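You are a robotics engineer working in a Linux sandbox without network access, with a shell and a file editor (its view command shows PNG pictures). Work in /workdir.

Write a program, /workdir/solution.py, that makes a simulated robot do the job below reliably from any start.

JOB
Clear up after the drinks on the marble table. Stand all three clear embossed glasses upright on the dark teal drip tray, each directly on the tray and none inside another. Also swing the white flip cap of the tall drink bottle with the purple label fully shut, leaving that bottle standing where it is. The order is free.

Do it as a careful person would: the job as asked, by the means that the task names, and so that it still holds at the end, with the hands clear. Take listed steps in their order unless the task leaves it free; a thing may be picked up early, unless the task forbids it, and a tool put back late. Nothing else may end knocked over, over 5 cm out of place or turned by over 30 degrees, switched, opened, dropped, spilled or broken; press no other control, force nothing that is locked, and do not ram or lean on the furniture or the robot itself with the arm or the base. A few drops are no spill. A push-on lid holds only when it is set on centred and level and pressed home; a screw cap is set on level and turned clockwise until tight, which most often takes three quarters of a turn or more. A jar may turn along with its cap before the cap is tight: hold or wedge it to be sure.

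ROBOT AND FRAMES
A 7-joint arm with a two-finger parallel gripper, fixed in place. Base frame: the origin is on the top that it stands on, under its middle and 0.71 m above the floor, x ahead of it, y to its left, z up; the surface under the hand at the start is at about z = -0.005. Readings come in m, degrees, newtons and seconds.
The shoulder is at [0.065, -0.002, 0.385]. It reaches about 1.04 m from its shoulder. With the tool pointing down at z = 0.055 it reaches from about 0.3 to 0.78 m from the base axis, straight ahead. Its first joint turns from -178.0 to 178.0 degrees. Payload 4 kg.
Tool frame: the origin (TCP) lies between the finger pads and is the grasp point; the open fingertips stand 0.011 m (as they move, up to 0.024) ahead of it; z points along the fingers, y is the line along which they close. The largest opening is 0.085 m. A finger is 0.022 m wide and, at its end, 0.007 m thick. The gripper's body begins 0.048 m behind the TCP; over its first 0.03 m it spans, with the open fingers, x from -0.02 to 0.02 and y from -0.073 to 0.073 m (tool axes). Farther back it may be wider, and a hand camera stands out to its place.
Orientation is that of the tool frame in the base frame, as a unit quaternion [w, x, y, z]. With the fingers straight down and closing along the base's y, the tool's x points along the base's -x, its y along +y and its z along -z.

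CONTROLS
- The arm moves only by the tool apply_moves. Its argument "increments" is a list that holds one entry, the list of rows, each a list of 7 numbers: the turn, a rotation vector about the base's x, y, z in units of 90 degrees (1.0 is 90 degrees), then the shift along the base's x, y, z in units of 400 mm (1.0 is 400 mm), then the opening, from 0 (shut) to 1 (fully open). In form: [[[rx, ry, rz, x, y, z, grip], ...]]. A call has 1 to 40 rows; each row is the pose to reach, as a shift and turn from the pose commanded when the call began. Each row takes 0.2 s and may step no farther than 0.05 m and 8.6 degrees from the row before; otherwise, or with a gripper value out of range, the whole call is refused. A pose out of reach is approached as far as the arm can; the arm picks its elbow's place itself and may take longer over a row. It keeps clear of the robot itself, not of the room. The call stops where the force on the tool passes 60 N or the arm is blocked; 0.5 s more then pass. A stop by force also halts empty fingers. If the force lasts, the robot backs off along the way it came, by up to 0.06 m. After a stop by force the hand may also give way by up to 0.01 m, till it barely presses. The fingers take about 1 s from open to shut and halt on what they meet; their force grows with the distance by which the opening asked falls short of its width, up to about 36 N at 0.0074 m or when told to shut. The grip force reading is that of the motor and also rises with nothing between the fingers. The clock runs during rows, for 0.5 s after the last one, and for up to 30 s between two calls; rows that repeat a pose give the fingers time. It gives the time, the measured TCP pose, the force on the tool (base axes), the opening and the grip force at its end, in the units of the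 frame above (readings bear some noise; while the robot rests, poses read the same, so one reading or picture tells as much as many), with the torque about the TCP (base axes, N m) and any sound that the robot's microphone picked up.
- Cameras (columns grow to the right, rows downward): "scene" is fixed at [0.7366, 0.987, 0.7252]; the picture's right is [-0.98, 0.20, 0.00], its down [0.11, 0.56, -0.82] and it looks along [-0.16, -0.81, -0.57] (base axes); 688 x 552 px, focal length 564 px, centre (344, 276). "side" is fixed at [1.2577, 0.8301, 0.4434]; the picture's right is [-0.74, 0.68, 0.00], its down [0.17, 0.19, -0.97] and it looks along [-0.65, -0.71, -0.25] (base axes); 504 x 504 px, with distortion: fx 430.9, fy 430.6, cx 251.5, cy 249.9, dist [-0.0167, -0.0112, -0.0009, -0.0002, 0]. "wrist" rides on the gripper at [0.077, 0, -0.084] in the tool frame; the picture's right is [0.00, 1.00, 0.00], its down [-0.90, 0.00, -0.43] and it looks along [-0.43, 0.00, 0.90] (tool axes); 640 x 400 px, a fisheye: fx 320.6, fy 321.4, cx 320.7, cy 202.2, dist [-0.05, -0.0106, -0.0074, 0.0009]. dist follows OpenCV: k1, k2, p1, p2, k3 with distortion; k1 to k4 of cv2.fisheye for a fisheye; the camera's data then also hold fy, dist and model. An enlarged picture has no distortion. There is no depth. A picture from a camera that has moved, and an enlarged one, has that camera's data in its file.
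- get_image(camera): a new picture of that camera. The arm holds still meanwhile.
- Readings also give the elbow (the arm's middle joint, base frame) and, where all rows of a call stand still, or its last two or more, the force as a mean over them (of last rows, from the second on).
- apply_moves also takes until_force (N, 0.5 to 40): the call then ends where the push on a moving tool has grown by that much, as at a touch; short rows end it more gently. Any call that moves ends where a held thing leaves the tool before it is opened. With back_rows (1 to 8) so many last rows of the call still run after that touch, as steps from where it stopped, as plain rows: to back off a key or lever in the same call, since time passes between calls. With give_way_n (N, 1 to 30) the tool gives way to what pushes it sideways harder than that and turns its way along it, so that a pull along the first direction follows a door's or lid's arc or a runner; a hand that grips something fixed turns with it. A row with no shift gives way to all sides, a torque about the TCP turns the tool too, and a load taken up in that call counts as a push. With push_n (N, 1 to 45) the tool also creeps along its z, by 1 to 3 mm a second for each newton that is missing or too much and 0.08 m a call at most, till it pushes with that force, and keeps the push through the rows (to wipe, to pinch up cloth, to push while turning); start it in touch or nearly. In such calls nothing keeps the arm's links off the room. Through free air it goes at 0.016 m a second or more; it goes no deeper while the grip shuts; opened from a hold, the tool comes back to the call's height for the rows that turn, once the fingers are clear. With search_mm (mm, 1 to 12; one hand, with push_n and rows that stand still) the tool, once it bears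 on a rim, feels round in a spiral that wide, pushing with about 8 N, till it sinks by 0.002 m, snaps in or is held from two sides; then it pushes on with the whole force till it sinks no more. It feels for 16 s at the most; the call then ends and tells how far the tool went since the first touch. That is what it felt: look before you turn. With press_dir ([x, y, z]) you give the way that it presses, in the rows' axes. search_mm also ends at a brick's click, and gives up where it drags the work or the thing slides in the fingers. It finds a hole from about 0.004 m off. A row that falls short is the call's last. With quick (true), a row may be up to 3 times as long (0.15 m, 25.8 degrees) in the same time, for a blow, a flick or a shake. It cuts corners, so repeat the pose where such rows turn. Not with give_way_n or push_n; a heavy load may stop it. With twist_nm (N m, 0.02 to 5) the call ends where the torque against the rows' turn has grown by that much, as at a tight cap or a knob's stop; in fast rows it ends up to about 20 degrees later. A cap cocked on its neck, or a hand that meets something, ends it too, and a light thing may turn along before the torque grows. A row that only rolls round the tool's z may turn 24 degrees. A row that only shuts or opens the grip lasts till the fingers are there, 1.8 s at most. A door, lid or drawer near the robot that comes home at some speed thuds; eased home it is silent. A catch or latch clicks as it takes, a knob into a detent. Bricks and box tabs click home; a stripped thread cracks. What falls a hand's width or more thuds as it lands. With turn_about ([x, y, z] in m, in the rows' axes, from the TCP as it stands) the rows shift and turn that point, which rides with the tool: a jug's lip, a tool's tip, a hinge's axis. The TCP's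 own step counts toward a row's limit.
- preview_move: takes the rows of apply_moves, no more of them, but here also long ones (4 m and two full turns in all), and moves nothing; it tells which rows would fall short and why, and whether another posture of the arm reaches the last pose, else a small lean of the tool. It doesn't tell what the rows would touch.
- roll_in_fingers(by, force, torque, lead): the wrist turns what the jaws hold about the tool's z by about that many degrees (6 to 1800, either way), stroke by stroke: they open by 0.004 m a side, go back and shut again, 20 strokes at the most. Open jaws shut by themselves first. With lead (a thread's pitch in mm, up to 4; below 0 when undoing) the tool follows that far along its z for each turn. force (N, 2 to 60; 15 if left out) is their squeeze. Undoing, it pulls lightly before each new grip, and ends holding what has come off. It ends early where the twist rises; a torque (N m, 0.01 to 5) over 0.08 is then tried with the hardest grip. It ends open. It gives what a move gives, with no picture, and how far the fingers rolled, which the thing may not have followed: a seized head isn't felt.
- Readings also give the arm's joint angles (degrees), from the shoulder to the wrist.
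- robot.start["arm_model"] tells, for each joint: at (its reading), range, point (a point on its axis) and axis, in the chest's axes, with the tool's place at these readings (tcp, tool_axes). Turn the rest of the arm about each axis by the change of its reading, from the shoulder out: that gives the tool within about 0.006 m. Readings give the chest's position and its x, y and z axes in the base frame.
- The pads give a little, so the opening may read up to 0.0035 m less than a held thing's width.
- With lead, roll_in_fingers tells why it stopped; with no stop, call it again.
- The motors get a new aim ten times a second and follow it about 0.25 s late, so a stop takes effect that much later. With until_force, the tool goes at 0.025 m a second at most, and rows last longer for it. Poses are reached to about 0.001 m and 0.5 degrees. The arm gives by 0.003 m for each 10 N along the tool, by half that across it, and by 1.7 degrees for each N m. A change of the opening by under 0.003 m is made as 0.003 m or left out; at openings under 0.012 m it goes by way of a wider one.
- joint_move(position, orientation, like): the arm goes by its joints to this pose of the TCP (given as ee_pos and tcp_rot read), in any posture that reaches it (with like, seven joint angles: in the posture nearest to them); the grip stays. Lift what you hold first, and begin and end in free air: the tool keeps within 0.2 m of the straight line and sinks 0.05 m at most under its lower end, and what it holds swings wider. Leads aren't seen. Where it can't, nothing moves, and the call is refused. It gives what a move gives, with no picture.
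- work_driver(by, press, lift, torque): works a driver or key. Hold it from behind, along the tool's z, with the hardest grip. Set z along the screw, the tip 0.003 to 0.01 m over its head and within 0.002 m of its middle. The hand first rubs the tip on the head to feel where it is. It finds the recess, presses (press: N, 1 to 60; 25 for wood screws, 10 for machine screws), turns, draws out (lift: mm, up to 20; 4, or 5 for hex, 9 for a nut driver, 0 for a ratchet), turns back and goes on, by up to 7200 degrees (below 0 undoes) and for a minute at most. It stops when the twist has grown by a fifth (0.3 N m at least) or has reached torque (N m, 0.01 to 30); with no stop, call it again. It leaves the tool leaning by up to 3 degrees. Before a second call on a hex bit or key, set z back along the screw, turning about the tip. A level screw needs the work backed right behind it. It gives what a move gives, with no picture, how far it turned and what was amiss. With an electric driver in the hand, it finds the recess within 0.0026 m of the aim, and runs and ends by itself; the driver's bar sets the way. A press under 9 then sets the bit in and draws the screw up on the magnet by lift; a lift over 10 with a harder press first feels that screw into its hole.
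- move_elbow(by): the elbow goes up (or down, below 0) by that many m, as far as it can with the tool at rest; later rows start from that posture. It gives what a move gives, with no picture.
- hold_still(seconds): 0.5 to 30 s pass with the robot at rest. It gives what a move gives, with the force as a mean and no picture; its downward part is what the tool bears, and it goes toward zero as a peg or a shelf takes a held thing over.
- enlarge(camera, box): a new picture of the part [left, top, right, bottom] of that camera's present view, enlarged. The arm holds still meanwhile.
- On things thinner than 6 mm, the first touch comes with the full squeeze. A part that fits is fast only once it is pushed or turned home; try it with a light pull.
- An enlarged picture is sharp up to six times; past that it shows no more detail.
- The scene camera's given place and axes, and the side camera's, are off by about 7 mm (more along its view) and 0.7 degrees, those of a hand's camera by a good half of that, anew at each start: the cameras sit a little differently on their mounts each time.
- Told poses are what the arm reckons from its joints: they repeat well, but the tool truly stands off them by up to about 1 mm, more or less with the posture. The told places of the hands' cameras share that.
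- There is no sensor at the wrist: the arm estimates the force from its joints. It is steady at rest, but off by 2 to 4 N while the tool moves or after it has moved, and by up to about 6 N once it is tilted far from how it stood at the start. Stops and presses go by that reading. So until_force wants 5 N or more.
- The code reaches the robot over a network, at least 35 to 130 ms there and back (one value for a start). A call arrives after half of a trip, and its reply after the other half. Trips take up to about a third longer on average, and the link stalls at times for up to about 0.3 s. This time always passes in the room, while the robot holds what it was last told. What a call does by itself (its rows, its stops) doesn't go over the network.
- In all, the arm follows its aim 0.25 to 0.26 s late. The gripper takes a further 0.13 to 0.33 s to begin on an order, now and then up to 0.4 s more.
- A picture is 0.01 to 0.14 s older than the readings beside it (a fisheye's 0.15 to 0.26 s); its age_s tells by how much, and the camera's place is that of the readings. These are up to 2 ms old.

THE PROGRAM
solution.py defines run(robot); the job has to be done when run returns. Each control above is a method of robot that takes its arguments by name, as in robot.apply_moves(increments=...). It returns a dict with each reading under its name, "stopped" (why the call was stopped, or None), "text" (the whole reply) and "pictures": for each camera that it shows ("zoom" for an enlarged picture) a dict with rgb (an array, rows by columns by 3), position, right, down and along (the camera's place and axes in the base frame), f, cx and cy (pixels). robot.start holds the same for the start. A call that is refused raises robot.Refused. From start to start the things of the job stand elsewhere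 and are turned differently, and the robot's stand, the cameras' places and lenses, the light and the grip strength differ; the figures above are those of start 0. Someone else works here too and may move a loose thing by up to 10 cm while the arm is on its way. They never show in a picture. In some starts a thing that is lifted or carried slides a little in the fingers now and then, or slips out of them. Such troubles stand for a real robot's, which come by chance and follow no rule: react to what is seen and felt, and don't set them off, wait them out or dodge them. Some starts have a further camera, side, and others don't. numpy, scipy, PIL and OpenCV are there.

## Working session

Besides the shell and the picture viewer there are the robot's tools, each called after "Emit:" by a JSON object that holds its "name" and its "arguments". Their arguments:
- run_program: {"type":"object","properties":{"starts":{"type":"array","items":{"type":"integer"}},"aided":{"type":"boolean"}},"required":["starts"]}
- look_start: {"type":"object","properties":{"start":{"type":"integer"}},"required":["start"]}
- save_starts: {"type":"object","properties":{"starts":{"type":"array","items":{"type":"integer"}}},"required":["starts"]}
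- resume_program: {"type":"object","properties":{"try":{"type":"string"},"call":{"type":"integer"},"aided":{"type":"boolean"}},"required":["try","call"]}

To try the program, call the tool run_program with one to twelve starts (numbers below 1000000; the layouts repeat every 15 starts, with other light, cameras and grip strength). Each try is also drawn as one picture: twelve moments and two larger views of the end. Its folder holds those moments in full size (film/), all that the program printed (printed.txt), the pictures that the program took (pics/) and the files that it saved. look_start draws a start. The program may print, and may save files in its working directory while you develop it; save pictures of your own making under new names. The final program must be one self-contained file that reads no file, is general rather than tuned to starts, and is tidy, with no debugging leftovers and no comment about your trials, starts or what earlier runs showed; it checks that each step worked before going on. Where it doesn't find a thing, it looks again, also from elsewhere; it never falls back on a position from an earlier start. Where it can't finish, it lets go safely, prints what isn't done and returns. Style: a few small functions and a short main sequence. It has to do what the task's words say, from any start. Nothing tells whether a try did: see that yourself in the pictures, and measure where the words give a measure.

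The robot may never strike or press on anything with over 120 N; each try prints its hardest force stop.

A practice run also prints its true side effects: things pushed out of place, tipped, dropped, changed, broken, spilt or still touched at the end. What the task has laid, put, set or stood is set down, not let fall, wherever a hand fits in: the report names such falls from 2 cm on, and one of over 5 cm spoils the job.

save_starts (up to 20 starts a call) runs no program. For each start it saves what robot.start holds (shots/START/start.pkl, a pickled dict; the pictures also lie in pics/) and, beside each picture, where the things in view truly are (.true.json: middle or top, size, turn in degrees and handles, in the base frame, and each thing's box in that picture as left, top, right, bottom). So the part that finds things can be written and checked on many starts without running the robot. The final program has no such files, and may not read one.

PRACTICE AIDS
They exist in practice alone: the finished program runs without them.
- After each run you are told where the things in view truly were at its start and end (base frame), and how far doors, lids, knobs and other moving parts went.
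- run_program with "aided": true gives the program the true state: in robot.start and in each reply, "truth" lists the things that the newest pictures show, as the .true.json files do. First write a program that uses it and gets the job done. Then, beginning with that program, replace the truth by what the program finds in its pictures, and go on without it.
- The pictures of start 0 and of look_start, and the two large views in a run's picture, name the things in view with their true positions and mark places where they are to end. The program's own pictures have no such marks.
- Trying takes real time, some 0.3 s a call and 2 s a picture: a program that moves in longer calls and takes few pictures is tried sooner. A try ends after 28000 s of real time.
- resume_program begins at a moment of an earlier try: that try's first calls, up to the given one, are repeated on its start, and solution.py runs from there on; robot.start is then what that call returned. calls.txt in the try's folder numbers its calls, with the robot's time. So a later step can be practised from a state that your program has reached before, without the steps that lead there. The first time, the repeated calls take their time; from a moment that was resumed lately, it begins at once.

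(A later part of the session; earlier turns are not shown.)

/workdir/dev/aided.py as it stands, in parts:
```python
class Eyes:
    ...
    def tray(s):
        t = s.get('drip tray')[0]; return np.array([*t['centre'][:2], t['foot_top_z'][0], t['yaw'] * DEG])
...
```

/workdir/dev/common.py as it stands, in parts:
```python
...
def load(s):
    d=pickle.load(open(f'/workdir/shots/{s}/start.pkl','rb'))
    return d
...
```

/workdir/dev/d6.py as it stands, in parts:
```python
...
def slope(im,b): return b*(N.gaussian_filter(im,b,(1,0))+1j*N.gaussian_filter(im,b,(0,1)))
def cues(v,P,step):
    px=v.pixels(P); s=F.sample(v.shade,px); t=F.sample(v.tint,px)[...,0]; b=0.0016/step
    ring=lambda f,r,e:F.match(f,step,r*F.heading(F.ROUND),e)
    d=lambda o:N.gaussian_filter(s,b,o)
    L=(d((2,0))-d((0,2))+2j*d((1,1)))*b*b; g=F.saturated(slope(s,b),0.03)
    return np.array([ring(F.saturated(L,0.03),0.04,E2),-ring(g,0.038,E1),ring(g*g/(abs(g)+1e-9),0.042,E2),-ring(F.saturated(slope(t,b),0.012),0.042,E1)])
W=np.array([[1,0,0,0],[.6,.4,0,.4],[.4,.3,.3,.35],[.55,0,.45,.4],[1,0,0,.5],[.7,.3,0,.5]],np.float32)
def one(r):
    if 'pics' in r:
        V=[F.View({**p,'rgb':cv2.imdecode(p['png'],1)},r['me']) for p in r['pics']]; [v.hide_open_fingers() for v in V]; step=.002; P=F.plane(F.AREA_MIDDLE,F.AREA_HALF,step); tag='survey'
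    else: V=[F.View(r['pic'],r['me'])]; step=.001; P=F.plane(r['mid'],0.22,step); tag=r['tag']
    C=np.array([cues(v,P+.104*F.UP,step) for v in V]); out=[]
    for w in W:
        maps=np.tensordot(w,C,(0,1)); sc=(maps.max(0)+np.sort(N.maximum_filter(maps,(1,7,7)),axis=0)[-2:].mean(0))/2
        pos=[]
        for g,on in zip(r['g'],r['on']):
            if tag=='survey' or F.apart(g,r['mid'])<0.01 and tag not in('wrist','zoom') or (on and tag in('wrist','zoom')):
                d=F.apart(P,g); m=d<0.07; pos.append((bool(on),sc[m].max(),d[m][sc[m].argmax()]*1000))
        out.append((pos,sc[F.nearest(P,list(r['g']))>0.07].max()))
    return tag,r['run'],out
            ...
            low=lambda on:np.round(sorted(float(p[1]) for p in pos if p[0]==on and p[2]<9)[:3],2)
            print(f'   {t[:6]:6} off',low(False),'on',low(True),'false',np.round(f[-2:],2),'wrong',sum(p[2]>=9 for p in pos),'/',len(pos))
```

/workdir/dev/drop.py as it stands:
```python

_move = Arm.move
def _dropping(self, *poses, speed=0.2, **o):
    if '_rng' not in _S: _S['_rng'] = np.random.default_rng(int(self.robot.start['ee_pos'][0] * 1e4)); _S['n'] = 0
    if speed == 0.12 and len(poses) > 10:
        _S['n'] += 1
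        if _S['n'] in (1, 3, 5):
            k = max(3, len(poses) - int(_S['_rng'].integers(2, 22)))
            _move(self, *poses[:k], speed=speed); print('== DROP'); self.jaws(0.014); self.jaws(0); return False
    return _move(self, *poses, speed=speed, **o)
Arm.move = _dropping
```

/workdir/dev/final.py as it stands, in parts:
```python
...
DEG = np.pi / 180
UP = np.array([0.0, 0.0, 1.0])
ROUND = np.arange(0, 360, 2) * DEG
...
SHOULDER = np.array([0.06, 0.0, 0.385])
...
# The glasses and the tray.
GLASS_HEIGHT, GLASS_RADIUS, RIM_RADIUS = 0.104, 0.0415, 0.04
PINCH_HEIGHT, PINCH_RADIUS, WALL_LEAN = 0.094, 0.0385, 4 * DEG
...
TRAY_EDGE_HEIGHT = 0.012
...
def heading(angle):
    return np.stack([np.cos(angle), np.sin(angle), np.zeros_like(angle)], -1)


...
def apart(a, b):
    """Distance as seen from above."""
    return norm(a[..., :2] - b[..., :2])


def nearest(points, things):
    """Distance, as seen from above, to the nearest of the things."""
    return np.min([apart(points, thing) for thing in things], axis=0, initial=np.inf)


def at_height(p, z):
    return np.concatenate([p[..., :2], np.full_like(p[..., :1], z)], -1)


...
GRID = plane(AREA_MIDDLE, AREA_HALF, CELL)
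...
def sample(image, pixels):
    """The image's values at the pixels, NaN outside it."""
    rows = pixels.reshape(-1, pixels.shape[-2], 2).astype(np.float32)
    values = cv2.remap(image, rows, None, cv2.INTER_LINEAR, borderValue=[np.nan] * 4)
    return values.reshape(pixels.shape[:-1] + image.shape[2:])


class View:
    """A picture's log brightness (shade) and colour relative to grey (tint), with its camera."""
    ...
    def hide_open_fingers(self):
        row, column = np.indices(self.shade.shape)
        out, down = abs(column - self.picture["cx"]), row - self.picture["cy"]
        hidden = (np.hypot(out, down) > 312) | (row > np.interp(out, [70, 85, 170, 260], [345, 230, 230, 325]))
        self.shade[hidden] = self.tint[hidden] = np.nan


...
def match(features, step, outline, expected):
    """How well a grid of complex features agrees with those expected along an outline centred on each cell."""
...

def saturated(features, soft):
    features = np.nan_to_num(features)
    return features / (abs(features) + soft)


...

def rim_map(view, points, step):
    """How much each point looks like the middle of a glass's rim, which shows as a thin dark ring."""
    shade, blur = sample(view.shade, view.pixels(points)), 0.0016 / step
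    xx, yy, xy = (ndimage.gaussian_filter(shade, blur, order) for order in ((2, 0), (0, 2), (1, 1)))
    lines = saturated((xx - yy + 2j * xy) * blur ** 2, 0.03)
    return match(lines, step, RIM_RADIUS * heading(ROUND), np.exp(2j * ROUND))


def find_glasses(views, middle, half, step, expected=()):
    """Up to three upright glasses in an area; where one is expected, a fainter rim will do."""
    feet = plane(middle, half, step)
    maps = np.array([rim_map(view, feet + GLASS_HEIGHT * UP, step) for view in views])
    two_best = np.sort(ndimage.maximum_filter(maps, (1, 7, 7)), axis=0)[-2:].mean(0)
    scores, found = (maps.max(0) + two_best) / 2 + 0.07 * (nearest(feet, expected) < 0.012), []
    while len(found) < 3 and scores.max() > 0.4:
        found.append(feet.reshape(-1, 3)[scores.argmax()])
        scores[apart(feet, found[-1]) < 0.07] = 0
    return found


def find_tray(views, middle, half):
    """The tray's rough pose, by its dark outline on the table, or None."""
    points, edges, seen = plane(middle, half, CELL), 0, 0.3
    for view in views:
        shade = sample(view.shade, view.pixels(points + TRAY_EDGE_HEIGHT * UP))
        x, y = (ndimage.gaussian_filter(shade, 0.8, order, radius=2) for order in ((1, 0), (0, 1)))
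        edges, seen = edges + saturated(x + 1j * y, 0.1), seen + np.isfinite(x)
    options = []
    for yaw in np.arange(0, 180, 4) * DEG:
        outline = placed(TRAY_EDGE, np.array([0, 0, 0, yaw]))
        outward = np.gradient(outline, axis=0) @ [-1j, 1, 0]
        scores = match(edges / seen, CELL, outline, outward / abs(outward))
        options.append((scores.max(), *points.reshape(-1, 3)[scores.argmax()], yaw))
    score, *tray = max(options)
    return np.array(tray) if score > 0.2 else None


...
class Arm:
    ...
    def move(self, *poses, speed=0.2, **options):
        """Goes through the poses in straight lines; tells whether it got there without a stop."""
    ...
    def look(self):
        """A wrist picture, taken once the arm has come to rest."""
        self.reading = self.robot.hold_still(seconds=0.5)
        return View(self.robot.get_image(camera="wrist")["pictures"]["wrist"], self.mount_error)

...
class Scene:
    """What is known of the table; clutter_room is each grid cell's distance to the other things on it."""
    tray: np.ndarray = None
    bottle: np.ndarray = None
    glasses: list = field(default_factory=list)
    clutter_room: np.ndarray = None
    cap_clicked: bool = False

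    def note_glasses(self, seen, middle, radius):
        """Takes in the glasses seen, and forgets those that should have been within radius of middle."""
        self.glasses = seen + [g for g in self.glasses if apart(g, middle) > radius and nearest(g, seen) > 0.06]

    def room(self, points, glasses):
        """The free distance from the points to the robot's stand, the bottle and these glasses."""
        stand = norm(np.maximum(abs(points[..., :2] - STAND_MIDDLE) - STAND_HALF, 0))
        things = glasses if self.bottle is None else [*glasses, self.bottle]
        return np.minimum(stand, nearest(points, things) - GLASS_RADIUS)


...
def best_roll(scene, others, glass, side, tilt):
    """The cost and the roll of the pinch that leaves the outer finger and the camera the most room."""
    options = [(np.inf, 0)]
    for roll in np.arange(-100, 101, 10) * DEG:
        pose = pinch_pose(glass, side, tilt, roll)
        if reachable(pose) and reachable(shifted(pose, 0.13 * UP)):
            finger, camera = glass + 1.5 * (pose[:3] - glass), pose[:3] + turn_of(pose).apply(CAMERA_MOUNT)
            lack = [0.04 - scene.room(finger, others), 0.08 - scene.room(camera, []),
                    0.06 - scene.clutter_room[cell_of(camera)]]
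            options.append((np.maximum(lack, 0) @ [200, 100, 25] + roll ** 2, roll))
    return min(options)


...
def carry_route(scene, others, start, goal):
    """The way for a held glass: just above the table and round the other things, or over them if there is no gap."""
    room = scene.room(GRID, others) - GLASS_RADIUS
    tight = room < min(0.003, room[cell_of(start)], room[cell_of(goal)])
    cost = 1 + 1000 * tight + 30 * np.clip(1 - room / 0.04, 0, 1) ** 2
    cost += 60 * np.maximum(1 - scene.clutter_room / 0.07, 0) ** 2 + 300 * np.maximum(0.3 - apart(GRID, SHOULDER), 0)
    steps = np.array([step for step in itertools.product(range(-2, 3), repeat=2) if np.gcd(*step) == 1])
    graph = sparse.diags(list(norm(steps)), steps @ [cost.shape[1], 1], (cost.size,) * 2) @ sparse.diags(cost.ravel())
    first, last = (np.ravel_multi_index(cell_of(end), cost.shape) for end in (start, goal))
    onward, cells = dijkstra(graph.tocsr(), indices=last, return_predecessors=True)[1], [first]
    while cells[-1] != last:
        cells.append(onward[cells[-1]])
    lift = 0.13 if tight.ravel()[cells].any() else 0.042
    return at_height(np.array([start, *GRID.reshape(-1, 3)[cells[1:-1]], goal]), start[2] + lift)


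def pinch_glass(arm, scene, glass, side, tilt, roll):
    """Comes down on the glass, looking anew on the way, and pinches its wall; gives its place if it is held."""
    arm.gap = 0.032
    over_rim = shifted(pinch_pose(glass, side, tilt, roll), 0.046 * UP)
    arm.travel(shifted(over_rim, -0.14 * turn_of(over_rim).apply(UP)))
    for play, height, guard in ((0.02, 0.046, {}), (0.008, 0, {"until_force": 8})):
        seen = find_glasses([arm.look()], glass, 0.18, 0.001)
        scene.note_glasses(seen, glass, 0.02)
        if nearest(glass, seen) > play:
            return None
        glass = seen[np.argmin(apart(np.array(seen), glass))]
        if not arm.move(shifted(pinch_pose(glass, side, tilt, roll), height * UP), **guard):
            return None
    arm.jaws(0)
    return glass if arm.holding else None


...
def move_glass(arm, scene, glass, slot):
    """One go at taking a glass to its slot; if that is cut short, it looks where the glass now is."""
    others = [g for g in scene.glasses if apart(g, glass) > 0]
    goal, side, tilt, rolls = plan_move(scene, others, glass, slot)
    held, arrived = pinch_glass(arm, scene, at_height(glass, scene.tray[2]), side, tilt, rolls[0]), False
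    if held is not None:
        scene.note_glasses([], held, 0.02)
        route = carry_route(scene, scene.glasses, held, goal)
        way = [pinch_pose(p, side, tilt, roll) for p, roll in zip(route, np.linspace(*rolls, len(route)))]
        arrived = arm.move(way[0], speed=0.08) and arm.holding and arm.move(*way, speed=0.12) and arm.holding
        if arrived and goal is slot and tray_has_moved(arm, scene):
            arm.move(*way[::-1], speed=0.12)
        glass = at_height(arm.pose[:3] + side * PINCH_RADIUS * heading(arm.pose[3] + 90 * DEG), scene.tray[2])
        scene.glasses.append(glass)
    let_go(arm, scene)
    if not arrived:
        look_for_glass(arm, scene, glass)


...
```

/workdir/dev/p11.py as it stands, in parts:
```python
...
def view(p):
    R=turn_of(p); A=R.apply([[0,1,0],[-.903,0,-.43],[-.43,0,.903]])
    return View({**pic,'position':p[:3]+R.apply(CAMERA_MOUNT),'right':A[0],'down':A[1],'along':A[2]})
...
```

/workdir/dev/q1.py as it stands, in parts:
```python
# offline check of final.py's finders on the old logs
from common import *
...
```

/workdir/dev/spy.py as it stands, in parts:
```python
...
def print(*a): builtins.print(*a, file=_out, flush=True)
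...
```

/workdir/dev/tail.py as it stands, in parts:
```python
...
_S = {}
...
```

```bash
cd /workdir/dev; python3 - <<'E'
s=open('d6.py').read()
s=s.replace("t=F.sample(v.tint,px)[...,0]","t=np.minimum(F.sample(v.tint,px)[...,0],-0.03)")
s=s.replace("out.append((pos,sc[F.nearest(P,list(r['g']))>0.07].max()))","m=F.nearest(P,list(r['g']))>0.07; out.append((pos,(round(float(sc[m].max()),2),r['run'][1:3]+r['run'][8:],np.round(P[m][sc[m].argmax()][:2],2).tolist())))")
s=s.replace("np.round(f[-2:],2)","f[-3:]")
s=s.replace("[[1,0,0,0],[.6,.4,0,.4],[.4,.3,.3,.35],[.55,0,.45,.4],[1,0,0,.5],[.7,.3,0,.5]]","[[1,0,0,0],[.6,.4,0,.4],[.55,0,.45,.4],[1,0,0,.5],[1,0,0,.7]]")
open('d6.py','w').write(s)
E
python3 d6.py
```

```text
[1. 0. 0. 0.]
   survey off [0.6  0.6  0.64] on [0.41 0.44 0.44] false [(0.37, '16t614', [1.02, -0.54]), (0.4, '11t33', [0.47, -0.52]), (0.4, '16t631', [0.41, -0.45])] wrong 2 / 69
   wrist  off [] on [0.26 0.27 0.31] false [(0.29, '10t5', [0.21, 0.4]), (0.29, '10t5', [0.21, 0.4]), (0.29, '11t43', [0.21, 0.23])] wrong 2 / 114
   zoom   off [] on [0.39 0.4  0.42] false [(0.29, '16t614', [0.42, -0.41]), (0.3, '11t43', [0.21, 0.23]), (0.31, '16t517', [0.13, -0.26])] wrong 0 / 114
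   hover  off [0.35 0.65 0.68] on [0.28 0.29 0.31] false [(0.38, '11t34', [0.49, 0.15]), (0.39, '11t38', [1.01, -0.16]), (0.42, '10t2', [1.01, -0.03])] wrong 5 / 71
   pre    off [0.28 0.36 0.46] on [0.4  0.49] false [(0.31, '16t39', [0.62, 0.07]), (0.32, '16t39', [0.61, 0.23]), (0.34, '16t631', [0.45, 0.14])] wrong 1 / 63
   look_f off [0.49 0.53 0.76] on [0.29 0.31 0.31] false [(0.26, '16t517', [0.17, -0.22]), (0.28, '11t33', [0.61, 0.05]), (0.28, '16t30', [0.26, 0.22])] wrong 0 / 23
[0.6 0.4 0.  0.4]
   survey off [0.57 0.59 0.59] on [0.56 0.59 0.6 ] false [(0.47, '11t33', [0.47, -0.52]), (0.47, '16t30', [0.44, -0.41]), (0.49, '16t623', [0.44, -0.54])] wrong 1 / 69
   wrist  off [] on [0.49 0.5  0.5 ] false [(0.32, '16t517', [0.07, -0.21]), (0.32, '16t517', [0.07, -0.21]), (0.33, '16t517', [0.07, -0.21])] wrong 0 / 114
   zoom   off [] on [0.55 0.55 0.56] false [(0.32, '16t39', [0.21, 0.15]), (0.32, '16t517', [0.07, -0.21]), (0.33, '16t517', [0.07, -0.21])] wrong 0 / 114
   hover  off [0.62 0.69 0.71] on [0.42 0.44 0.49] false [(0.37, '11t38', [0.48, 0.06]), (0.43, '11t38', [0.98, -0.12]), (0.45, '10t2', [0.97, 0.01])] wrong 0 / 71
   pre    off [0.37 0.44 0.49] on [0.53 0.56] false [(0.37, '16t39', [0.21, 0.26]), (0.4, '11t31', [0.65, 0.04]), (0.4, '16t39', [0.62, 0.07])] wrong 1 / 63
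   look_f off [0.62 0.66 0.71] on [0.55 0.56 0.58] false [(0.31, '16t30', [0.26, 0.22]), (0.31, '16t517', [0.21, -0.16]), (0.32, '11t33', [0.64, -0.04])] wrong 0 / 23
[0.55 0.   0.45 0.4 ]
   survey off [0.51 0.54 0.58] on [0.46 0.57 0.58] false [(0.39, '16t623', [0.44, -0.54]), (0.4, '16t614', [1.04, -0.53]), (0.42, '16t631', [0.41, -0.45])] wrong 0 / 69
   wrist  off [] on [0.48 0.49 0.51] false [(0.25, '11t43', [0.21, 0.23]), (0.25, '16t517', [0.13, -0.26]), (0.25, '16t631', [0.37, -0.03])] wrong 0 / 114
   zoom   off [] on [0.54 0.54 0.55] false [(0.27, '16t517', [0.13, -0.26]), (0.27, '16t631', [0.37, -0.03]), (0.29, '11t33', [0.54, 0.04])] wrong 0 / 114
   hover  off [0.58 0.7  0.71] on [0.48 0.52 0.57] false [(0.32, '11t34', [0.36, 0.13]), (0.37, '11t38', [1.01, -0.16]), (0.42, '10t2', [1.01, -0.03])] wrong 0 / 71
   pre    off [0.39 0.43 0.51] on [0.51 0.59] false [(0.3, '11t43', [0.39, 0.43]), (0.3, '16t39', [0.62, 0.07]), (0.3, '16t39', [0.81, 0.04])] wrong 1 / 63
   look_f off [0.65 0.66 0.75] on [0.49 0.53 0.53] false [(0.25, '16t39', [0.27, 0.22]), (0.26, '16t30', [0.26, 0.22]), (0.28, '16t30', [0.26, 0.22])] wrong 0 / 23
[1.  0.  0.  0.5]
   survey off [0.6  0.6  0.64] on [0.56 0.58 0.59] false [(0.41, '11t36', [0.44, -0.44]), (0.41, '16t30', [0.44, -0.41]), (0.41, '16t631', [0.41, -0.45])] wrong 1 / 69
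   wrist  off [] on [0.46 0.5  0.5 ] false [(0.26, '11t33', [0.61, -0.08]), (0.26, '16t614', [0.58, -0.35]), (0.26, '16t614', [0.58, -0.35])] wrong 0 / 114
   zoom   off [] on [0.51 0.55 0.55] false [(0.26, '16t517', [0.13, -0.26]), (0.26, '16t614', [0.58, -0.36]), (0.27, '16t614', [0.58, -0.36])] wrong 0 / 114
   hover  off [0.53 0.69 0.72] on [0.37 0.37 0.45] false [(0.38, '11t43', [0.36, 0.38]), (0.39, '11t38', [1.01, -0.16]), (0.42, '10t2', [1.01, -0.03])] wrong 0 / 71
   pre    off [0.36 0.47 0.49] on [0.52 0.59] false [(0.33, '11t34', [0.6, 0.03]), (0.33, '11t40', [0.56, -0.01]), (0.35, '11t43', [0.39, 0.43])] wrong 1 / 63
   look_f off [0.62 0.66 0.76] on [0.54 0.54 0.54] false [(0.26, '11t33', [0.64, -0.04]), (0.26, '16t30', [0.26, 0.22]), (0.28, '10t5', [0.18, 0.39])] wrong 0 / 23
[1.  0.  0.  0.7]
   survey off [0.6  0.6  0.64] on [0.64 0.64 0.66] false [(0.43, '16t30', [0.44, -0.41]), (0.43, '16t614', [0.48, -0.36]), (0.45, '11t36', [0.44, -0.44])] wrong 1 / 69
   wrist  off [] on [0.52 0.53 0.53] false [(0.28, '16t614', [0.58, -0.35]), (0.29, '16t614', [0.58, -0.35]), (0.29, '16t614', [0.58, -0.35])] wrong 0 / 114
   zoom   off [] on [0.57 0.58 0.58] false [(0.27, '16t614', [0.57, -0.35]), (0.29, '16t614', [0.58, -0.36]), (0.29, '16t614', [0.58, -0.36])] wrong 0 / 114
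   hover  off [0.6  0.71 0.73] on [0.49 0.49 0.5 ] false [(0.4, '11t38', [0.98, -0.13]), (0.41, '11t43', [0.36, 0.38]), (0.42, '10t2', [1.01, -0.03])] wrong 0 / 71
   pre    off [0.36 0.5  0.51] on [0.58 0.63] false [(0.36, '11t31', [0.64, 0.04]), (0.37, '11t43', [0.39, 0.43]), (0.38, '16t631', [0.46, 0.08])] wrong 1 / 63
   look_f off [0.67 0.71 0.76] on [0.64 0.65 0.65] false [(0.27, '16t517', [0.21, -0.16]), (0.29, '11t33', [0.64, -0.04]), (0.34, '10t5', [0.18, 0.39])] wrong 0 / 23
```

```bash
cd /workdir/dev; python3 - <<'E'
s=open('final.py').read()
def rep(a,b):
    global s
    assert s.count(a)==1,a
    s=s.replace(a,b)
rep('''def saturated(features, soft):''','''def slope(image, blur, **options):
    """The blurred image's gradient, as complex numbers."""
    x, y = (ndimage.gaussian_filter(image, blur, order, **options) for order in ((1, 0), (0, 1)))
    return blur * (x + 1j * y)


def saturated(features, soft):''')
a=s.index('def rim_map'); b=s.index('def find_glasses')
s=s[:a]+'''def rim_map(view, points, step):
    """How much each point looks like the middle of a rim: a thin dark ring, an outline, and less teal than the tray."""
    pixels, blur = view.pixels(points), 0.0016 / step
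    shade, teal = sample(view.shade, pixels), np.maximum(-sample(view.tint, pixels)[..., 0], 0.03)
    xx, yy, xy = (ndimage.gaussian_filter(shade, blur, order) for order in ((2, 0), (0, 2), (1, 1)))
    lines, edges = saturated((xx - yy + 2j * xy) * blur ** 2, 0.03), saturated(slope(shade, blur), 0.03)
    ring, outward = heading(ROUND), np.exp(1j * ROUND)
    return (0.65 * match(lines, step, RIM_RADIUS * ring, outward ** 2)
            + 0.4 * match(edges * np.exp(1j * np.angle(edges)), step, GLASS_RADIUS * ring, outward ** 2)
            + 0.55 * match(saturated(slope(teal, blur), 0.012), step, GLASS_RADIUS * ring, outward))


'''+s[b:]
rep('0.07 * (nearest(feet, expected) < 0.012)','0.1 * (nearest(feet, expected) < 0.012)')
rep('''len(found) < 3 and scores.max() > 0.4:''','''len(found) < 3 and scores.max() > 0.46:''')
rep('''        shade = sample(view.shade, view.pixels(points + TRAY_EDGE_HEIGHT * UP))
        x, y = (ndimage.gaussian_filter(shade, 0.8, order, radius=2) for order in ((1, 0), (0, 1)))
        edges, seen = edges + saturated(x + 1j * y, 0.1), seen + np.isfinite(x)
''','''        slopes = slope(sample(view.shade, view.pixels(points + TRAY_EDGE_HEIGHT * UP)), 0.8, radius=2)
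        edges, seen = edges + saturated(slopes, 0.08), seen + np.isfinite(slopes)
''')
rep('find_glasses([arm.look()], glass, 0.18, 0.001)','find_glasses([arm.look()], glass, 0.18, 0.001, [glass])')
rep('0.104, 0.0415, 0.04','0.104, 0.042, 0.04')
open('final.py','w').write(s)
E
cat final.py spy.py tail.py drop.py > ../solution.py; python3 - <<'E'
from common import *
import final as F
for r in pickle.load(open('surveys.pkl','rb'))[::4]:
    V=[F.View({**p,'rgb':cv2.imdecode(p['png'],1)},r['me']) for p in r['pics']]; [v.hide_open_fingers() for v in V]
    print(r['run'],[round(float(F.nearest(g,list(r['g']))*1000),1) for g in F.find_glasses(V,F.AREA_MIDDLE,F.AREA_HALF,.002)],F.find_tray(V,F.AREA_MIDDLE,F.AREA_HALF).round(3))
E
```

```text
010_start14 [1.4, 1.4, 2.2] [ 0.475 -0.41  -0.005  2.583]
011_start31 [3.2, 4.1, 5.0] [ 0.37   0.02  -0.005  1.396]
011_start40 [0.0, 4.0, 3.6] [ 0.345  0.085 -0.005  0.   ]
016_start30 [2.8, 3.2, 4.5] [ 0.305  0.215 -0.005  0.559]
016_start517 [2.8, 2.8, 8.2] [ 0.17  -0.285 -0.005  2.793]
016_start623 [3.0, 3.2, 3.6] [ 0.35   0.16  -0.005  0.698]
```

Emit:
{"name": "run_program", "arguments": {"starts": [30,614,623,631], "aided": true}}

```text
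start 30: the program ran to its end; ended at 312 s after 232 calls; force stops 0; side effects: none; picture: runs/017_start30/film.png
truly, at the start (base frame, m): embossed glass middle [0.524, 0.355, 0.049], turned -83.0 degrees; drip tray middle [0.305, 0.212, 0.005], turned -149.0 degrees; embossed glass middle [0.732, 0.45, 0.049], turned -131.0 degrees; embossed glass middle [0.784, 0.214, 0.049], turned -89.0 degrees; bottle flip cap middle [0.96, -0.007, 0.207], turned to 128.0 degrees (shut 0.0, open 150.0); tea box flap middle [0.499, -0.317, 0.275], turned to 79.9 degrees (shut 0.0, open 160.0)
truly, at the end (base frame, m): embossed glass middle [0.223, 0.201, 0.052], turned -62.0 degrees; drip tray middle [0.305, 0.212, 0.005], turned -149.0 degrees; embossed glass middle [0.317, 0.186, 0.052], turned -12.0 degrees; embossed glass middle [0.352, 0.277, 0.052], turned 15.0 degrees; bottle flip cap middle [0.986, 0.025, 0.208], turned to -0.0 degrees (shut 0.0, open 150.0)
truly, parts that move: bottle flip cap turns from 0 (shut) to 150 (open) degrees: 128 at the start, -0 to 128 on the way, -0 at the end; tea box flap turns from 0 (shut) to 160 (open) degrees: 79.9 at the start, 79.9 to 79.9 on the way, 79.9 at the end; middle table drawer slides from 0 (shut) to 440 (open) mm: 0 at the start, 0 to 0 on the way, 0 at the end; left table drawer slides from 0 (shut) to 440 (open) mm: 0 at the start, 0 to 0 on the way, 0 at the end

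start 614: the program ran to its end; ended at 949 s after 860 calls; force stops 0; side effects: none; picture: runs/017_start614/film.png
truly, at the start (base frame, m): embossed glass middle [0.114, -0.255, 0.049], turned -81.0 degrees; drip tray middle [0.471, -0.407, 0.005], turned -33.0 degrees; embossed glass middle [0.247, -0.307, 0.049], turned 106.0 degrees; embossed glass middle [0.359, -0.093, 0.049], turned -70.0 degrees; bottle flip cap middle [0.673, 0.001, 0.207], turned to 128.0 degrees (shut 0.0, open 150.0); drink bottle middle [0.647, 0.033, 0.104], turned -50.0 degrees; cotton pad middle [0.456, 0.14, 0.008], turned -94.0 degrees; cotton pad bag middle [0.457, 0.142, 0.005]; hair tie packet middle [0.328, 0.101, 0.005]; empty cake cup middle [0.611, -0.125, 0.015], turned -45.0 degrees; tissue sheet middle [0.393, 0.245, 0.051], its own corners [[0.376, 0.288, -0.003], [0.374, 0.287, 0.105], [0.36, 0.218, 0.105], [0.361, 0.219, -0.003]], 6% lying open; tissue roll middle [0.376, 0.248, 0.055], turned -50.0 degrees; tissue sheet middle [0.367, 0.259, 0.052], its own corners [[0.361, 0.219, -0.003], [0.359, 0.218, 0.105], [0.407, 0.26, 0.107], [0.407, 0.256, -0.001]], 6% lying open; desiccant sachet middle [0.658, -0.15, 0.001]
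truly, at the end (base frame, m): embossed glass middle [0.457, -0.503, 0.064], turned -53.0 degrees; drip tray middle [0.471, -0.408, 0.005], turned -33.0 degrees; embossed glass middle [0.389, -0.391, 0.052], turned 121.0 degrees; embossed glass middle [0.487, -0.382, 0.052], turned -93.0 degrees; bottle flip cap middle [0.647, 0.033, 0.208], turned to -0.0 degrees (shut 0.0, open 150.0)
truly, parts that move: bottle flip cap turns from 0 (shut) to 150 (open) degrees: 128 at the start, -0 to 128 on the way, -0 at the end; tea box flap turns from 0 (shut) to 160 (open) degrees: 79.9 at the start, 79.9 to 79.9 on the way, 79.9 at the end; left table drawer slides from 0 (shut) to 440 (open) mm: 0 at the start, 0 to 0 on the way, 0 at the end

start 623: the program ran to its end; ended at 346 s after 249 calls; force stops 0; side effects: none; picture: runs/017_start623/film.png
truly, at the start (base frame, m): embossed glass middle [0.575, 0.249, 0.051], turned 68.0 degrees; drip tray middle [0.346, 0.167, 0.007], turned -140.0 degrees; embossed glass middle [0.879, 0.023, 0.051], turned -42.0 degrees; embossed glass middle [0.868, 0.193, 0.051], turned -26.0 degrees; bottle flip cap middle [0.954, -0.151, 0.209], turned to 128.0 degrees (shut 0.0, open 150.0); tea box flap middle [0.449, -0.383, 0.277], turned to 79.9 degrees (shut 0.0, open 160.0); tall tea box middle [0.444, -0.411, 0.123], turned -100.0 degrees; shopping bag middle [0.384, -0.422, 0.079]; wafer box middle [0.373, -0.466, 0.076], turned -138.0 degrees; cracker box middle [0.326, -0.502, 0.066], turned -138.0 degrees
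truly, at the end (base frame, m): embossed glass middle [0.385, 0.234, 0.054], turned 84.0 degrees; drip tray middle [0.348, 0.164, 0.007], turned -139.0 degrees; embossed glass middle [0.364, 0.139, 0.054], turned -23.0 degrees; embossed glass middle [0.27, 0.135, 0.054], turned -15.0 degrees; bottle flip cap middle [0.985, -0.124, 0.21], turned to -0.0 degrees (shut 0.0, open 150.0)
truly, parts that move: bottle flip cap turns from 0 (shut) to 150 (open) degrees: 128 at the start, -0 to 128 on the way, -0 at the end; tea box flap turns from 0 (shut) to 160 (open) degrees: 79.9 at the start, 79.9 to 79.9 on the way, 79.9 at the end

start 631: the program ran to its end; ended at 450 s after 358 calls; force stops 0; side effects: none; picture: runs/017_start631/film.png
truly, at the start (base frame, m): embossed glass middle [0.491, 0.221, 0.044], turned 125.0 degrees; drip tray middle [0.373, 0.021, -0.001], turned 80.0 degrees; embossed glass middle [0.737, 0.028, 0.044], turned -153.0 degrees; embossed glass middle [0.718, 0.253, 0.044], turned 122.0 degrees; bottle flip cap middle [0.907, -0.159, 0.202], turned to 128.0 degrees (shut 0.0, open 150.0); tea box flap middle [0.418, -0.423, 0.27], turned to 79.9 degrees (shut 0.0, open 160.0); tall tea box middle [0.415, -0.451, 0.115], turned -97.0 degrees; shopping bag middle [0.356, -0.467, 0.071]; wafer box middle [0.348, -0.512, 0.068], turned -135.0 degrees; cracker box middle [0.303, -0.551, 0.059], turned -134.0 degrees; glass rack middle [0.623, -0.263, 0.106], turned -135.0 degrees; folded paper middle [0.349, -0.235, -0.002], its own corners [[0.276, -0.2, -0.008], [0.358, -0.269, -0.008], [0.382, -0.223, -0.008], [0.278, -0.195, -0.008]], 100% lying open; folded paper middle [0.256, -0.357, -0.003], its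 own corners [[0.31, -0.312, 0.003], [0.197, -0.397, -0.007], [0.201, -0.403, -0.007], [0.314, -0.316, 0.002]], 100% lying open; folded paper middle [0.246, -0.288, 0.0], its own corners [[0.209, -0.239, -0.003], [0.248, -0.324, -0.003], [0.278, -0.303, -0.005], [0.214, -0.236, -0.003]], 100% lying open; folded paper middle [0.237, -0.326, -0.005], its own corners [[0.295, -0.286, -0.008], [0.195, -0.333, -0.008], [0.213, -0.362, -0.008], [0.298, -0.291, -0.008]], 100% lying open
truly, at the end (base frame, m): embossed glass middle [0.416, 0.088, 0.047], turned 138.0 degrees; drip tray middle [0.372, 0.019, -0.001], turned 81.0 degrees; embossed glass middle [0.346, 0.022, 0.047], turned -143.0 degrees; embossed glass middle [0.389, -0.062, 0.047], turned 101.0 degrees; bottle flip cap middle [0.936, -0.13, 0.203], turned to -0.0 degrees (shut 0.0, open 150.0); folded paper middle [0.349, -0.235, -0.002], its own corners [[0.276, -0.2, -0.008], [0.358, -0.269, -0.008], [0.382, -0.223, -0.008], [0.278, -0.195, -0.008]], 100% lying open; folded paper middle [0.223, -0.223, -0.003], its own corners [[0.268, -0.178, 0.005], [0.174, -0.263, -0.008], [0.179, -0.268, -0.008], [0.271, -0.182, 0.005]], 100% lying open; tea box flap middle [0.418, -0.423, 0.27], turned to 79.9 degrees (shut 0.0, open 160.0)
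truly, parts that move: bottle flip cap turns from 0 (shut) to 150 (open) degrees: 128 at the start, -0 to 128 on the way, -0 at the end; tea box flap turns from 0 (shut) to 160 (open) degrees: 79.9 at the start, 79.9 to 79.9 on the way, 79.9 at the end
```

```bash
cd /workdir; python3 dev/agg.py 017 | cut -c1-300; cd runs; show(){ awk "/== DROP/{n++} n>=$2" $1/trace.txt | grep -v -E '> (fit|measure_tray|plan_move)' | sed 's/F \[[^]]*\] gap \(\S*\) \[[^]]*\]/gap \1/; s/np.float64//g' | cut -c1-150 | grep -E '^(>|==)|g[0-2]\[|stop|reach' | head -$3; }; show 017_start614 3 16; echo; show 017_start631 2 26
```

```text
017_start30 ScPpc TGDROPl? TGml TGDROPl? TGl? TGml TGl? TGDROPl? TGml T presses 1 maxtilt 13 oor 0 ['s0', 's4', 's', 'NOSTOP1', 's1']
017_start614 ScPpc TGDROPl? TGml TGDROPl? TGml TGDROPl? TGl? TGl? TGl? TGl? TGl? TGl? TGl?S TGl? TGl? TGl? TGl? TGl? TGl? TGl? TGl? TGl? TGl? TGl? TGl?S TGl? TGl? TGl? TGl? TGl? TGl? TGl? TGl? TGl? TGl? TGl? TGl?S TGl? TGl? TGl? TGl? TGl? TGl? TGl? TGl? TGl? TGl? TGl? TGl? !Not done: standing all th
017_start623 ScPpc TGDROPl? TGml TGDROPl? TGl? TGl TGDROPl? TGml TGl TGml T presses 1 maxtilt 3 oor 0 ['s1', 's2', 's1', 's2', 's1']
017_start631 ScPpc TGl? TGDROPl? TGml TGDROPl? TGml TGDROPl? TGl? TGl? TGl? TGl? TGml TGmlS T presses 1 maxtilt 19 oor 0 ['s8', 's', 's19', 's1', 's', 's00', 'NOSTOP4', 's1']
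survey 24 min s [(0.58, 3.2, '017_start614'), (0.6, 2.0, '017_start631'), (0.61, 2.2, '017_start631')] max e [(0.72, 4.1, '017_start631'), (0.76, 3.6, '017_start30')] BAD []
pinch_glass 115 min s [(0.36, 0.7, '017_start631'), (0.37, 1.5, '017_start631'), (0.38, 11.4, '017_start631')] max e [(0.45, 14.8, '017_start631'), (0.49, 14.5, '017_start30')] BAD []
look_for_glass 162 min s [(0.49, 2.6, '017_start631'), (0.52, 2.7, '017_start631'), (0.54, 2.3, '017_start631')] max e [(0.76, 13.8, '017_start631'), (0.68, 13.6, '017_start30')] BAD []
look_at_tray 186 min s [(0.51, 2.1, '017_start631'), (0.52, 1.9, '017_start631'), (0.52, 2.5, '017_start631')] max e [(0.7, 11.0, '017_start30'), (0.68, 10.6, '017_start30')] BAD []
look_at_tray 82 min [(1.2724669, 0.992, -1.26, 0.859, '017_start631'), (1.3235362, -1.413, 1.124, 1.278, '017_start614')] maxerr [(1.6424706, 0.467, -4.033, 1.049, '017_start623'), (1.8945906, 0.097, -3.866, 0.894, '017_start623')] z 0.311 2.586
tray_has_moved 12 min [(0.5339936, 99, 99, 99, '017_start30'), (0.80900306, -0.471, -2.525, 2.535, '017_start623')] maxerr [(0.5339936, 99, 99, 99, '017_start30'), (0.88518465, -3.862, 4.434, 0.133, '017_start614')] z -0.088 99
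== DROP
   237.9 [0.4244, -0.5283, 0.134] gap 0.014 g0[0.453, -0.506, 0.064, 1]
   239.3 [0.4241, -0.5283, 0.134] gap 0.0052 g0[0.455, -0.504, 0.065, 1]
== let_go
   240.6 [0.424, -0.5294, 0.1325] gap 0.0052 g0[0.456, -0.504, 0.064, 1] stopped in row 4: the force on the tool changed by as much as was asked; the 
   241.8 [0.4248, -0.5291, 0.1322] gap 0.0052 g0[0.457, -0.503, 0.064, 1] g2[0.487, -0.382, 0.052, 0] stopped in row 3: the force on the tool changed 
   243.0 [0.4248, -0.5291, 0.1321] gap 0.02 g0[0.457, -0.503, 0.064, 0]
== look_for_glass
> find_glasses [ 0.455 -0.5  ] s=0.73 e=3.7 | [ 0.485 -0.38 ] s=0.67 e=2.9 | [ 0.388 -0.388] s=0.65 e=3.5 0.1s
== look_at_tray
> find_glasses [ 0.485 -0.38 ] s=0.83 e=2.6 | [ 0.387 -0.388] s=0.79 e=3.3 | [ 0.451 -0.504] s=0.58 e=6.2 0.2s
== pinch_glass
> find_glasses [ 0.487 -0.379] s=0.56 e=2.6 0.1s
== let_go
== look_for_glass
> find_glasses [ 0.455 -0.499] s=0.75 e=4.1 | [ 0.486 -0.38 ] s=0.67 e=1.9 | [ 0.389 -0.387] s=0.65 e=3.6 0.1s

== DROP
   209.1 [0.3745, -0.0834, 0.1287] gap 0.014 g0[0.38, -0.053, 0.047, 0]
== let_go
== look_for_glass
> find_glasses [ 0.379 -0.056] s=0.59 e=3.5 0.1s
== look_at_tray
> find_glasses [ 0.378 -0.056] s=0.84 e=3.6 0.2s
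== pinch_glass
> find_glasses [ 0.379 -0.055] s=0.65 e=2.2 0.1s
> find_glasses [ 0.379 -0.053] s=0.67 e=1.4 0.1s
   228.3 [0.3721, -0.0913, 0.0862] gap 0.0048 g0[0.378, -0.053, 0.047, 0]
> carry_route (array([ 0.379, -0.053,  0.035]), array([0.415, 0.087, 0.035]), (0.149)) 0.1s
   229.6 [0.3727, -0.0906, 0.129] gap 0.0048 g0[0.379, -0.053, 0.09, 0]
   231.7 [0.4246, 0.05, 0.1287] gap 0.0048 g0[0.415, 0.088, 0.09, 1]
== tray_has_moved
   232.7 [0.4243, 0.0497, 0.1286] gap 0.0048 g0[0.415, 0.087, 0.09, 1]
== let_go
   236.9 [0.4241, 0.0502, 0.0865] gap 0.0048 g0[0.415, 0.088, 0.047, 1] stopped in row 16: the force on the tool changed by as much as was asked; the 
   238.3 [0.4241, 0.0501, 0.0866] gap 0.0199 g0[0.415, 0.088, 0.047, 0]
== look_at_tray
> find_glasses [0.416 0.085] s=0.72 e=3.0 0.2s
== pinch_glass
> find_glasses [0.737 0.027] s=0.86 e=1.0 0.0s
> find_glasses [0.736 0.027] s=0.68 e=1.4 0.1s
   253.6 [0.7284, 0.0645, 0.087] gap 0.0048 g1[0.737, 0.027, 0.044, 0]
> carry_route (array([0.736, 0.027, 0.035]), array([0.343, 0.022, 0.035]), (0.443)) 0.1s
```

```bash
cd /workdir/dev; python3 - <<'E'
s=open('final.py').read()
def rep(a,b):
    global s
    assert s.count(a)==1,a
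    s=s.replace(a,b)
rep('''    """What is known of the table; clutter_room is each grid cell's distance to the other things on it."""''',
'''    """What is known of the table.

    clutter_room is each grid cell's distance to the other things on it; misses counts failed pinches in a row.
    """''')
rep('''    cap_clicked: bool = False
''','''    cap_clicked: bool = False
    misses: int = 0
''')
rep('''    """The cost and the roll of the pinch that leaves the outer finger and the camera the most room."""
    options = [(np.inf, 0)]''','''    """The cost and the roll of the pinch that leaves the hand the most room; after misses it favours other rolls."""
    options, favoured = [(np.inf, 0)], (0, 0, 50, -50)[scene.misses % 4] * DEG''')
rep('+ roll ** 2, roll))','+ (roll - favoured) ** 2, roll))')
rep('''def pinch_glass(arm''','''def glass_in_view(view, scene, glass, play):
    """Where the glass stands, on the table or up on the tray's edge, if that is within play of where it was."""
    seen = find_glasses([view], at_height(glass, scene.tray[2]), 0.18, 0.001, [glass])
    scene.note_glasses(seen, glass, 0.02)
    seen += find_glasses([view], at_height(glass, scene.tray[2] + TRAY_EDGE_HEIGHT), 0.18, 0.001)
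    return next((g for g in seen if apart(g, glass) <= play), None)


def pinch_glass(arm''')
rep('''        seen = find_glasses([arm.look()], glass, 0.18, 0.001, [glass])
        scene.note_glasses(seen, glass, 0.02)
        if nearest(glass, seen) > play:
            return None
        glass = seen[np.argmin(apart(np.array(seen), glass))]
        if not arm.move(''','''        glass = glass_in_view(arm.look(), scene, glass, play)
        if glass is None or not arm.move(''')
rep('''goal]), start[2] + lift)''','''goal]), scene.tray[2] + lift)''')
rep('''    if held is not None:
        scene.note''','''    scene.misses = scene.misses + 1 if held is None else 0
    if held is not None:
        scene.note''')
open('final.py','w').write(s)
E
cat > far.py <<'E'

_plan = plan_move
def plan_move(scene, others, glass, slot):
    if 'far' not in _S:
        _S['far'] = 1
        ok = (scene.room(GRID, others) > 0.1) & (scene.clutter_room > 0.1)
        goal = GRID.reshape(-1, 3)[np.argmin(~ok + 10 * abs(apart(GRID, SHOULDER) - 0.945) + 0.2 * apart(GRID, np.array([0.93, 0.3])))]
        return goal, 1, 55 * DEG, [0, 0]
    return _plan(scene, others, glass, slot)
_mg = move_glass
def move_glass(arm, scene, glass, slot):
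    if 'far' not in _S: glass = max(scene.glasses, key=lambda g: apart(g, SHOULDER))
    _mg(arm, scene, glass, slot)
E
cat final.py spy.py tail.py far.py > ../solution.py
```

```text
(no output)
```

Emit:
{"name": "run_program", "arguments": {"starts": [632,606], "aided": true}}

```text
start 632: the program ran to its end; ended at 340 s after 228 calls; force stops 0; side effects: none; picture: runs/018_start632/film.png
truly, at the start (base frame, m): embossed glass middle [0.57, 0.441, 0.049], turned 130.0 degrees; drip tray middle [0.332, 0.202, 0.004], turned 176.0 degrees; embossed glass middle [0.768, 0.217, 0.049], turned 122.0 degrees; embossed glass middle [0.902, 0.138, 0.049], turned -122.0 degrees; bottle flip cap middle [0.953, -0.031, 0.207], turned to 128.0 degrees (shut 0.0, open 150.0); tea box flap middle [0.482, -0.324, 0.275], turned to 79.9 degrees (shut 0.0, open 160.0)
truly, at the end (base frame, m): embossed glass middle [0.259, 0.239, 0.052], turned 141.0 degrees; drip tray middle [0.332, 0.202, 0.004], turned 176.0 degrees; embossed glass middle [0.331, 0.174, 0.052], turned -160.0 degrees; embossed glass middle [0.411, 0.23, 0.052], turned -120.0 degrees; bottle flip cap middle [0.981, 0.0, 0.208], turned to -0.0 degrees (shut 0.0, open 150.0)
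truly, parts that move: bottle flip cap turns from 0 (shut) to 150 (open) degrees: 128 at the start, -0 to 128 on the way, -0 at the end; tea box flap turns from 0 (shut) to 160 (open) degrees: 79.9 at the start, 79.9 to 79.9 on the way, 79.9 at the end

start 606: the program ran to its end; ended at 367 s after 248 calls; force stops 0; side effects: none; picture: runs/018_start606/film.png
truly, at the start (base frame, m): embossed glass middle [0.675, 0.226, 0.05], turned 5.0 degrees; drip tray middle [0.356, 0.178, 0.005], turned -128.0 degrees; embossed glass middle [0.702, 0.382, 0.05], turned 126.0 degrees; embossed glass middle [0.811, 0.493, 0.05], turned -72.0 degrees; bottle flip cap middle [0.96, -0.022, 0.208], turned to 128.0 degrees (shut 0.0, open 150.0)
truly, at the end (base frame, m): embossed glass middle [0.33, 0.101, 0.053], turned 18.0 degrees; drip tray middle [0.356, 0.178, 0.005], turned -128.0 degrees; embossed glass middle [0.332, 0.197, 0.053], turned 69.0 degrees; embossed glass middle [0.426, 0.222, 0.053], turned -100.0 degrees; bottle flip cap middle [0.986, 0.01, 0.209], turned to -0.0 degrees (shut 0.0, open 150.0)
truly, parts that move: bottle flip cap turns from 0 (shut) to 150 (open) degrees: 128 at the start, -0 to 128 on the way, -0 at the end; tea box flap turns from 0 (shut) to 160 (open) degrees: 79.9 at the start, 79.9 to 79.9 on the way, 79.9 at the end
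```

```bash
cd /workdir; python3 dev/agg.py 018 | cut -c1-300 | head -2; cd runs; awk "/== pinch_glass/{n++} n>=1" 018_start632/trace.txt | grep -v -E '> (fit|measure_tray)' | sed 's/F \[[^]]*\] gap \(\S*\) \[[^]]*\]/gap \1/; s/np.float64//g' | cut -c1-150 | grep -E '^(> plan|== pinch)|g[0-2]\[|stop|reach' | tail -22
```

```text
018_start606 ScPpc TGl TGml TGml TGl? TGl? TGl? TGl? TGl TGml T presses 1 maxtilt 3 oor 0 ['s2', 's1', 's1', 's1', 'NOSTOP2', 'NOSTOP2', 's2', 's2', 's2', 's0']
018_start632 ScPpc TGl TGml TGml TGl? TGl? TGl? TGl TGml T presses 1 maxtilt 2 oor 0 ['s2', 's1', 's1', 'NOSTOP2', 's1', 's2', 's2', 's1']
   303.3 [0.6424, 0.3057, 0.1343] gap 0.0093 g2[0.626, 0.34, 0.084, 2] stops so far: 2
   306.7 [0.6419, 0.3063, 0.1003] gap 0.0093 g2[0.626, 0.341, 0.05, 2] stops so far: 2 stopped in row 14: the force on the tool changed by as much as 
   307.7 [0.6423, 0.3064, 0.1008] gap 0.0195 g2[0.627, 0.341, 0.049, 0] stops so far: 2
   308.9 [0.6424, 0.306, 0.1609] gap 0.0201 stops so far: 2
   312.1 [0.3371, 0.2079, 0.3234] gap 0.0852 stops so far: 2
   313.1 [0.3375, 0.2081, 0.3229] gap 0.0852 stops so far: 2
> plan_move (array([ 0.41 ,  0.229, -0.003]), 1, (0.0), [(0.0), (0.0)]) 0.0s
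== pinch_glass
   316.0 [0.6484, 0.2968, 0.2766] gap 0.0321 stops so far: 2
   317.1 [0.6478, 0.2967, 0.2759] gap 0.0321 stops so far: 2
   318.6 [0.6478, 0.3099, 0.1373] gap 0.0321 stops so far: 2
   319.7 [0.6475, 0.3097, 0.1373] gap 0.0321 stops so far: 2
   322.2 [0.6463, 0.3074, 0.0909] gap 0.0321 stops so far: 2
   323.8 [0.6463, 0.3072, 0.0909] gap 0.0048 stops so far: 2
   325.8 [0.6465, 0.3076, 0.1334] gap 0.0048 g2[0.627, 0.341, 0.092, 1] stops so far: 2
   329.3 [0.4314, 0.1968, 0.1318] gap 0.0048 g2[0.411, 0.23, 0.091, 1] stops so far: 2
   330.4 [0.4315, 0.1968, 0.1318] gap 0.0048 stops so far: 2
   334.2 [0.4317, 0.1967, 0.0936] gap 0.0048 g2[0.411, 0.23, 0.052, 1] stops so far: 2 stopped in row 15: the force on the tool changed by as much as 
   335.6 [0.4318, 0.1967, 0.0937] gap 0.0201 g2[0.411, 0.23, 0.052, 0] stops so far: 2
   336.7 [0.4317, 0.1971, 0.1541] gap 0.0201 stops so far: 2
   338.7 [0.3372, 0.2079, 0.3232] gap 0.0852 stops so far: 2
   339.7 [0.3377, 0.2081, 0.3229] gap 0.0852 stops so far: 2
```

```bash
cd /workdir/runs; grep -B12 -A7 -m1 'stops so far: 1' 018_start632/trace.txt | sed 's/np.float64//g' | cut -c1-250; grep -h -m1 'stops so far: [23]' 018_*/trace.txt | cut -c1-260;  grep -h -m1 'stops so far: 1' 018_start606/trace.txt | cut -c1-260; grep -l 'stops so far' 0*/trace.txt; grep -h 'plan_move' 01[01]*/trace.txt | grep -o '1, np.float64([0-9.]*' | cut -c15-19 | sort | uniq -c
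```

```text
== pinch_glass
   236.2 [0.7896, 0.4146, 0.2248] F [-1.4, 3.3, -3.4] gap 0.0321 [40, 58, 15, 75, 9, -6, -28]
   237.2 [0.7896, 0.4147, 0.2251] F [-1.4, 3.5, -3.5] gap 0.0321 [40, 58, 15, 75, 9, -6, -28]
> find_glasses [0.881 0.497] s=0.78 e=1.0 0.1s
> find_glasses  0.0s
   238.8 [0.8947, 0.4603, 0.1455] F [-1.3, 1.8, -3.0] gap 0.0321 [32, 80, 6, 34, 11, 12, -25]
   239.9 [0.8949, 0.4603, 0.1451] F [-1.5, 1.6, -2.4] gap 0.0321 [32, 80, 6, 34, 11, 11, -25]
> find_glasses [0.88  0.496] s=0.54 e=1.4 0.1s
> find_glasses  0.0s
   242.4 [0.8932, 0.4603, 0.0994] F [-2.0, 2.7, -2.0] gap 0.0321 [33, 85, 9, 32, 10, 8, -27]
   243.8 [0.8933, 0.4598, 0.1002] F [-1.6, 1.1, -1.9] gap 0.0096 [33, 85, 9, 32, 10, 9, -27] g2[0.884, 0.497, 0.05, 1]
> carry_route (array([0.88 , 0.496, 0.038]), array([0.625, 0.34 , 0.038]), (0.301)) 0.1s
   245.5 [0.886, 0.4568, 0.1099] F [-0.1, 3.9, -4.8] gap 0.0096 [33, 83, 8, 35, 10, 10, -26] g2[0.875, 0.492, 0.059, 1] stops so far: 1 stopped in row 3: the arm was blocked; the commanded pose is now the measured one
== let_go
   247.1 [0.8863, 0.4558, 0.1004] F [-2.8, 3.8, -3.0] gap 0.0096 [33, 84, 8, 34, 10, 10, -26] g2[0.876, 0.492, 0.049, 1] stops so far: 1 stopped in row 5: the force on the tool changed by as much as was asked; the commanded pose now lies on the ro
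   248.1 [0.8858, 0.456, 0.101] F [-1.3, 3.5, -2.4] gap 0.0201 [33, 84, 9, 34, 10, 10, -26] g2[0.876, 0.492, 0.049, 0] stops so far: 1
   250.0 [0.8852, 0.4565, 0.1622] F [-1.1, 2.0, -3.6] gap 0.0201 [33, 77, 7, 38, 10, 13, -24] stops so far: 1
== look_for_glass
   252.2 [0.7425, 0.4139, 0.3664] F [-1.1, 1.7, -2.0] gap 0.0852 [29, 52, -8, 40, 8, 58, -3] stops so far: 1
   253.2 [0.7429, 0.4149, 0.3669] F [-0.4, 1.5, -1.3] gap 0.0852 [29, 52, -8, 39, 8, 59, -3] stops so far: 1
   301.1 [0.8075, 0.5757, 0.1091] F [1.0, 1.1, -2.5] gap 0.0092 [34, 83, -9, 34, -6, 11, 13] g2[0.784, 0.607, 0.057, 3] stops so far: 2 stopped in row 3: the arm was blocked; the commanded pose is now the measured one
   274.0 [0.8846, 0.4554, 0.1071] F [-2.9, 1.6, -5.4] gap 0.0096 [24, 83, -14, 35, 7, 10, 4] g2[0.867, 0.489, 0.056, 2] stops so far: 2 stopped in row 3: the arm was blocked; the commanded pose is now the measured one
   214.4 [0.8059, 0.5732, 0.1091] F [-0.2, -0.2, -2.9] gap 0.0095 [33, 83, -10, 36, -4, 9, 12] g2[0.784, 0.605, 0.058, 1] stops so far: 1 stopped in row 3: the arm was blocked; the commanded pose is now the measured one
006_start2/trace.txt
006_start3/trace.txt
006_start6/trace.txt
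007_start2/trace.txt
018_start606/trace.txt
018_start632/trace.txt
     97 0.0
      2 0.261
      2 0.436
      1 0.610
      1 0.785
```

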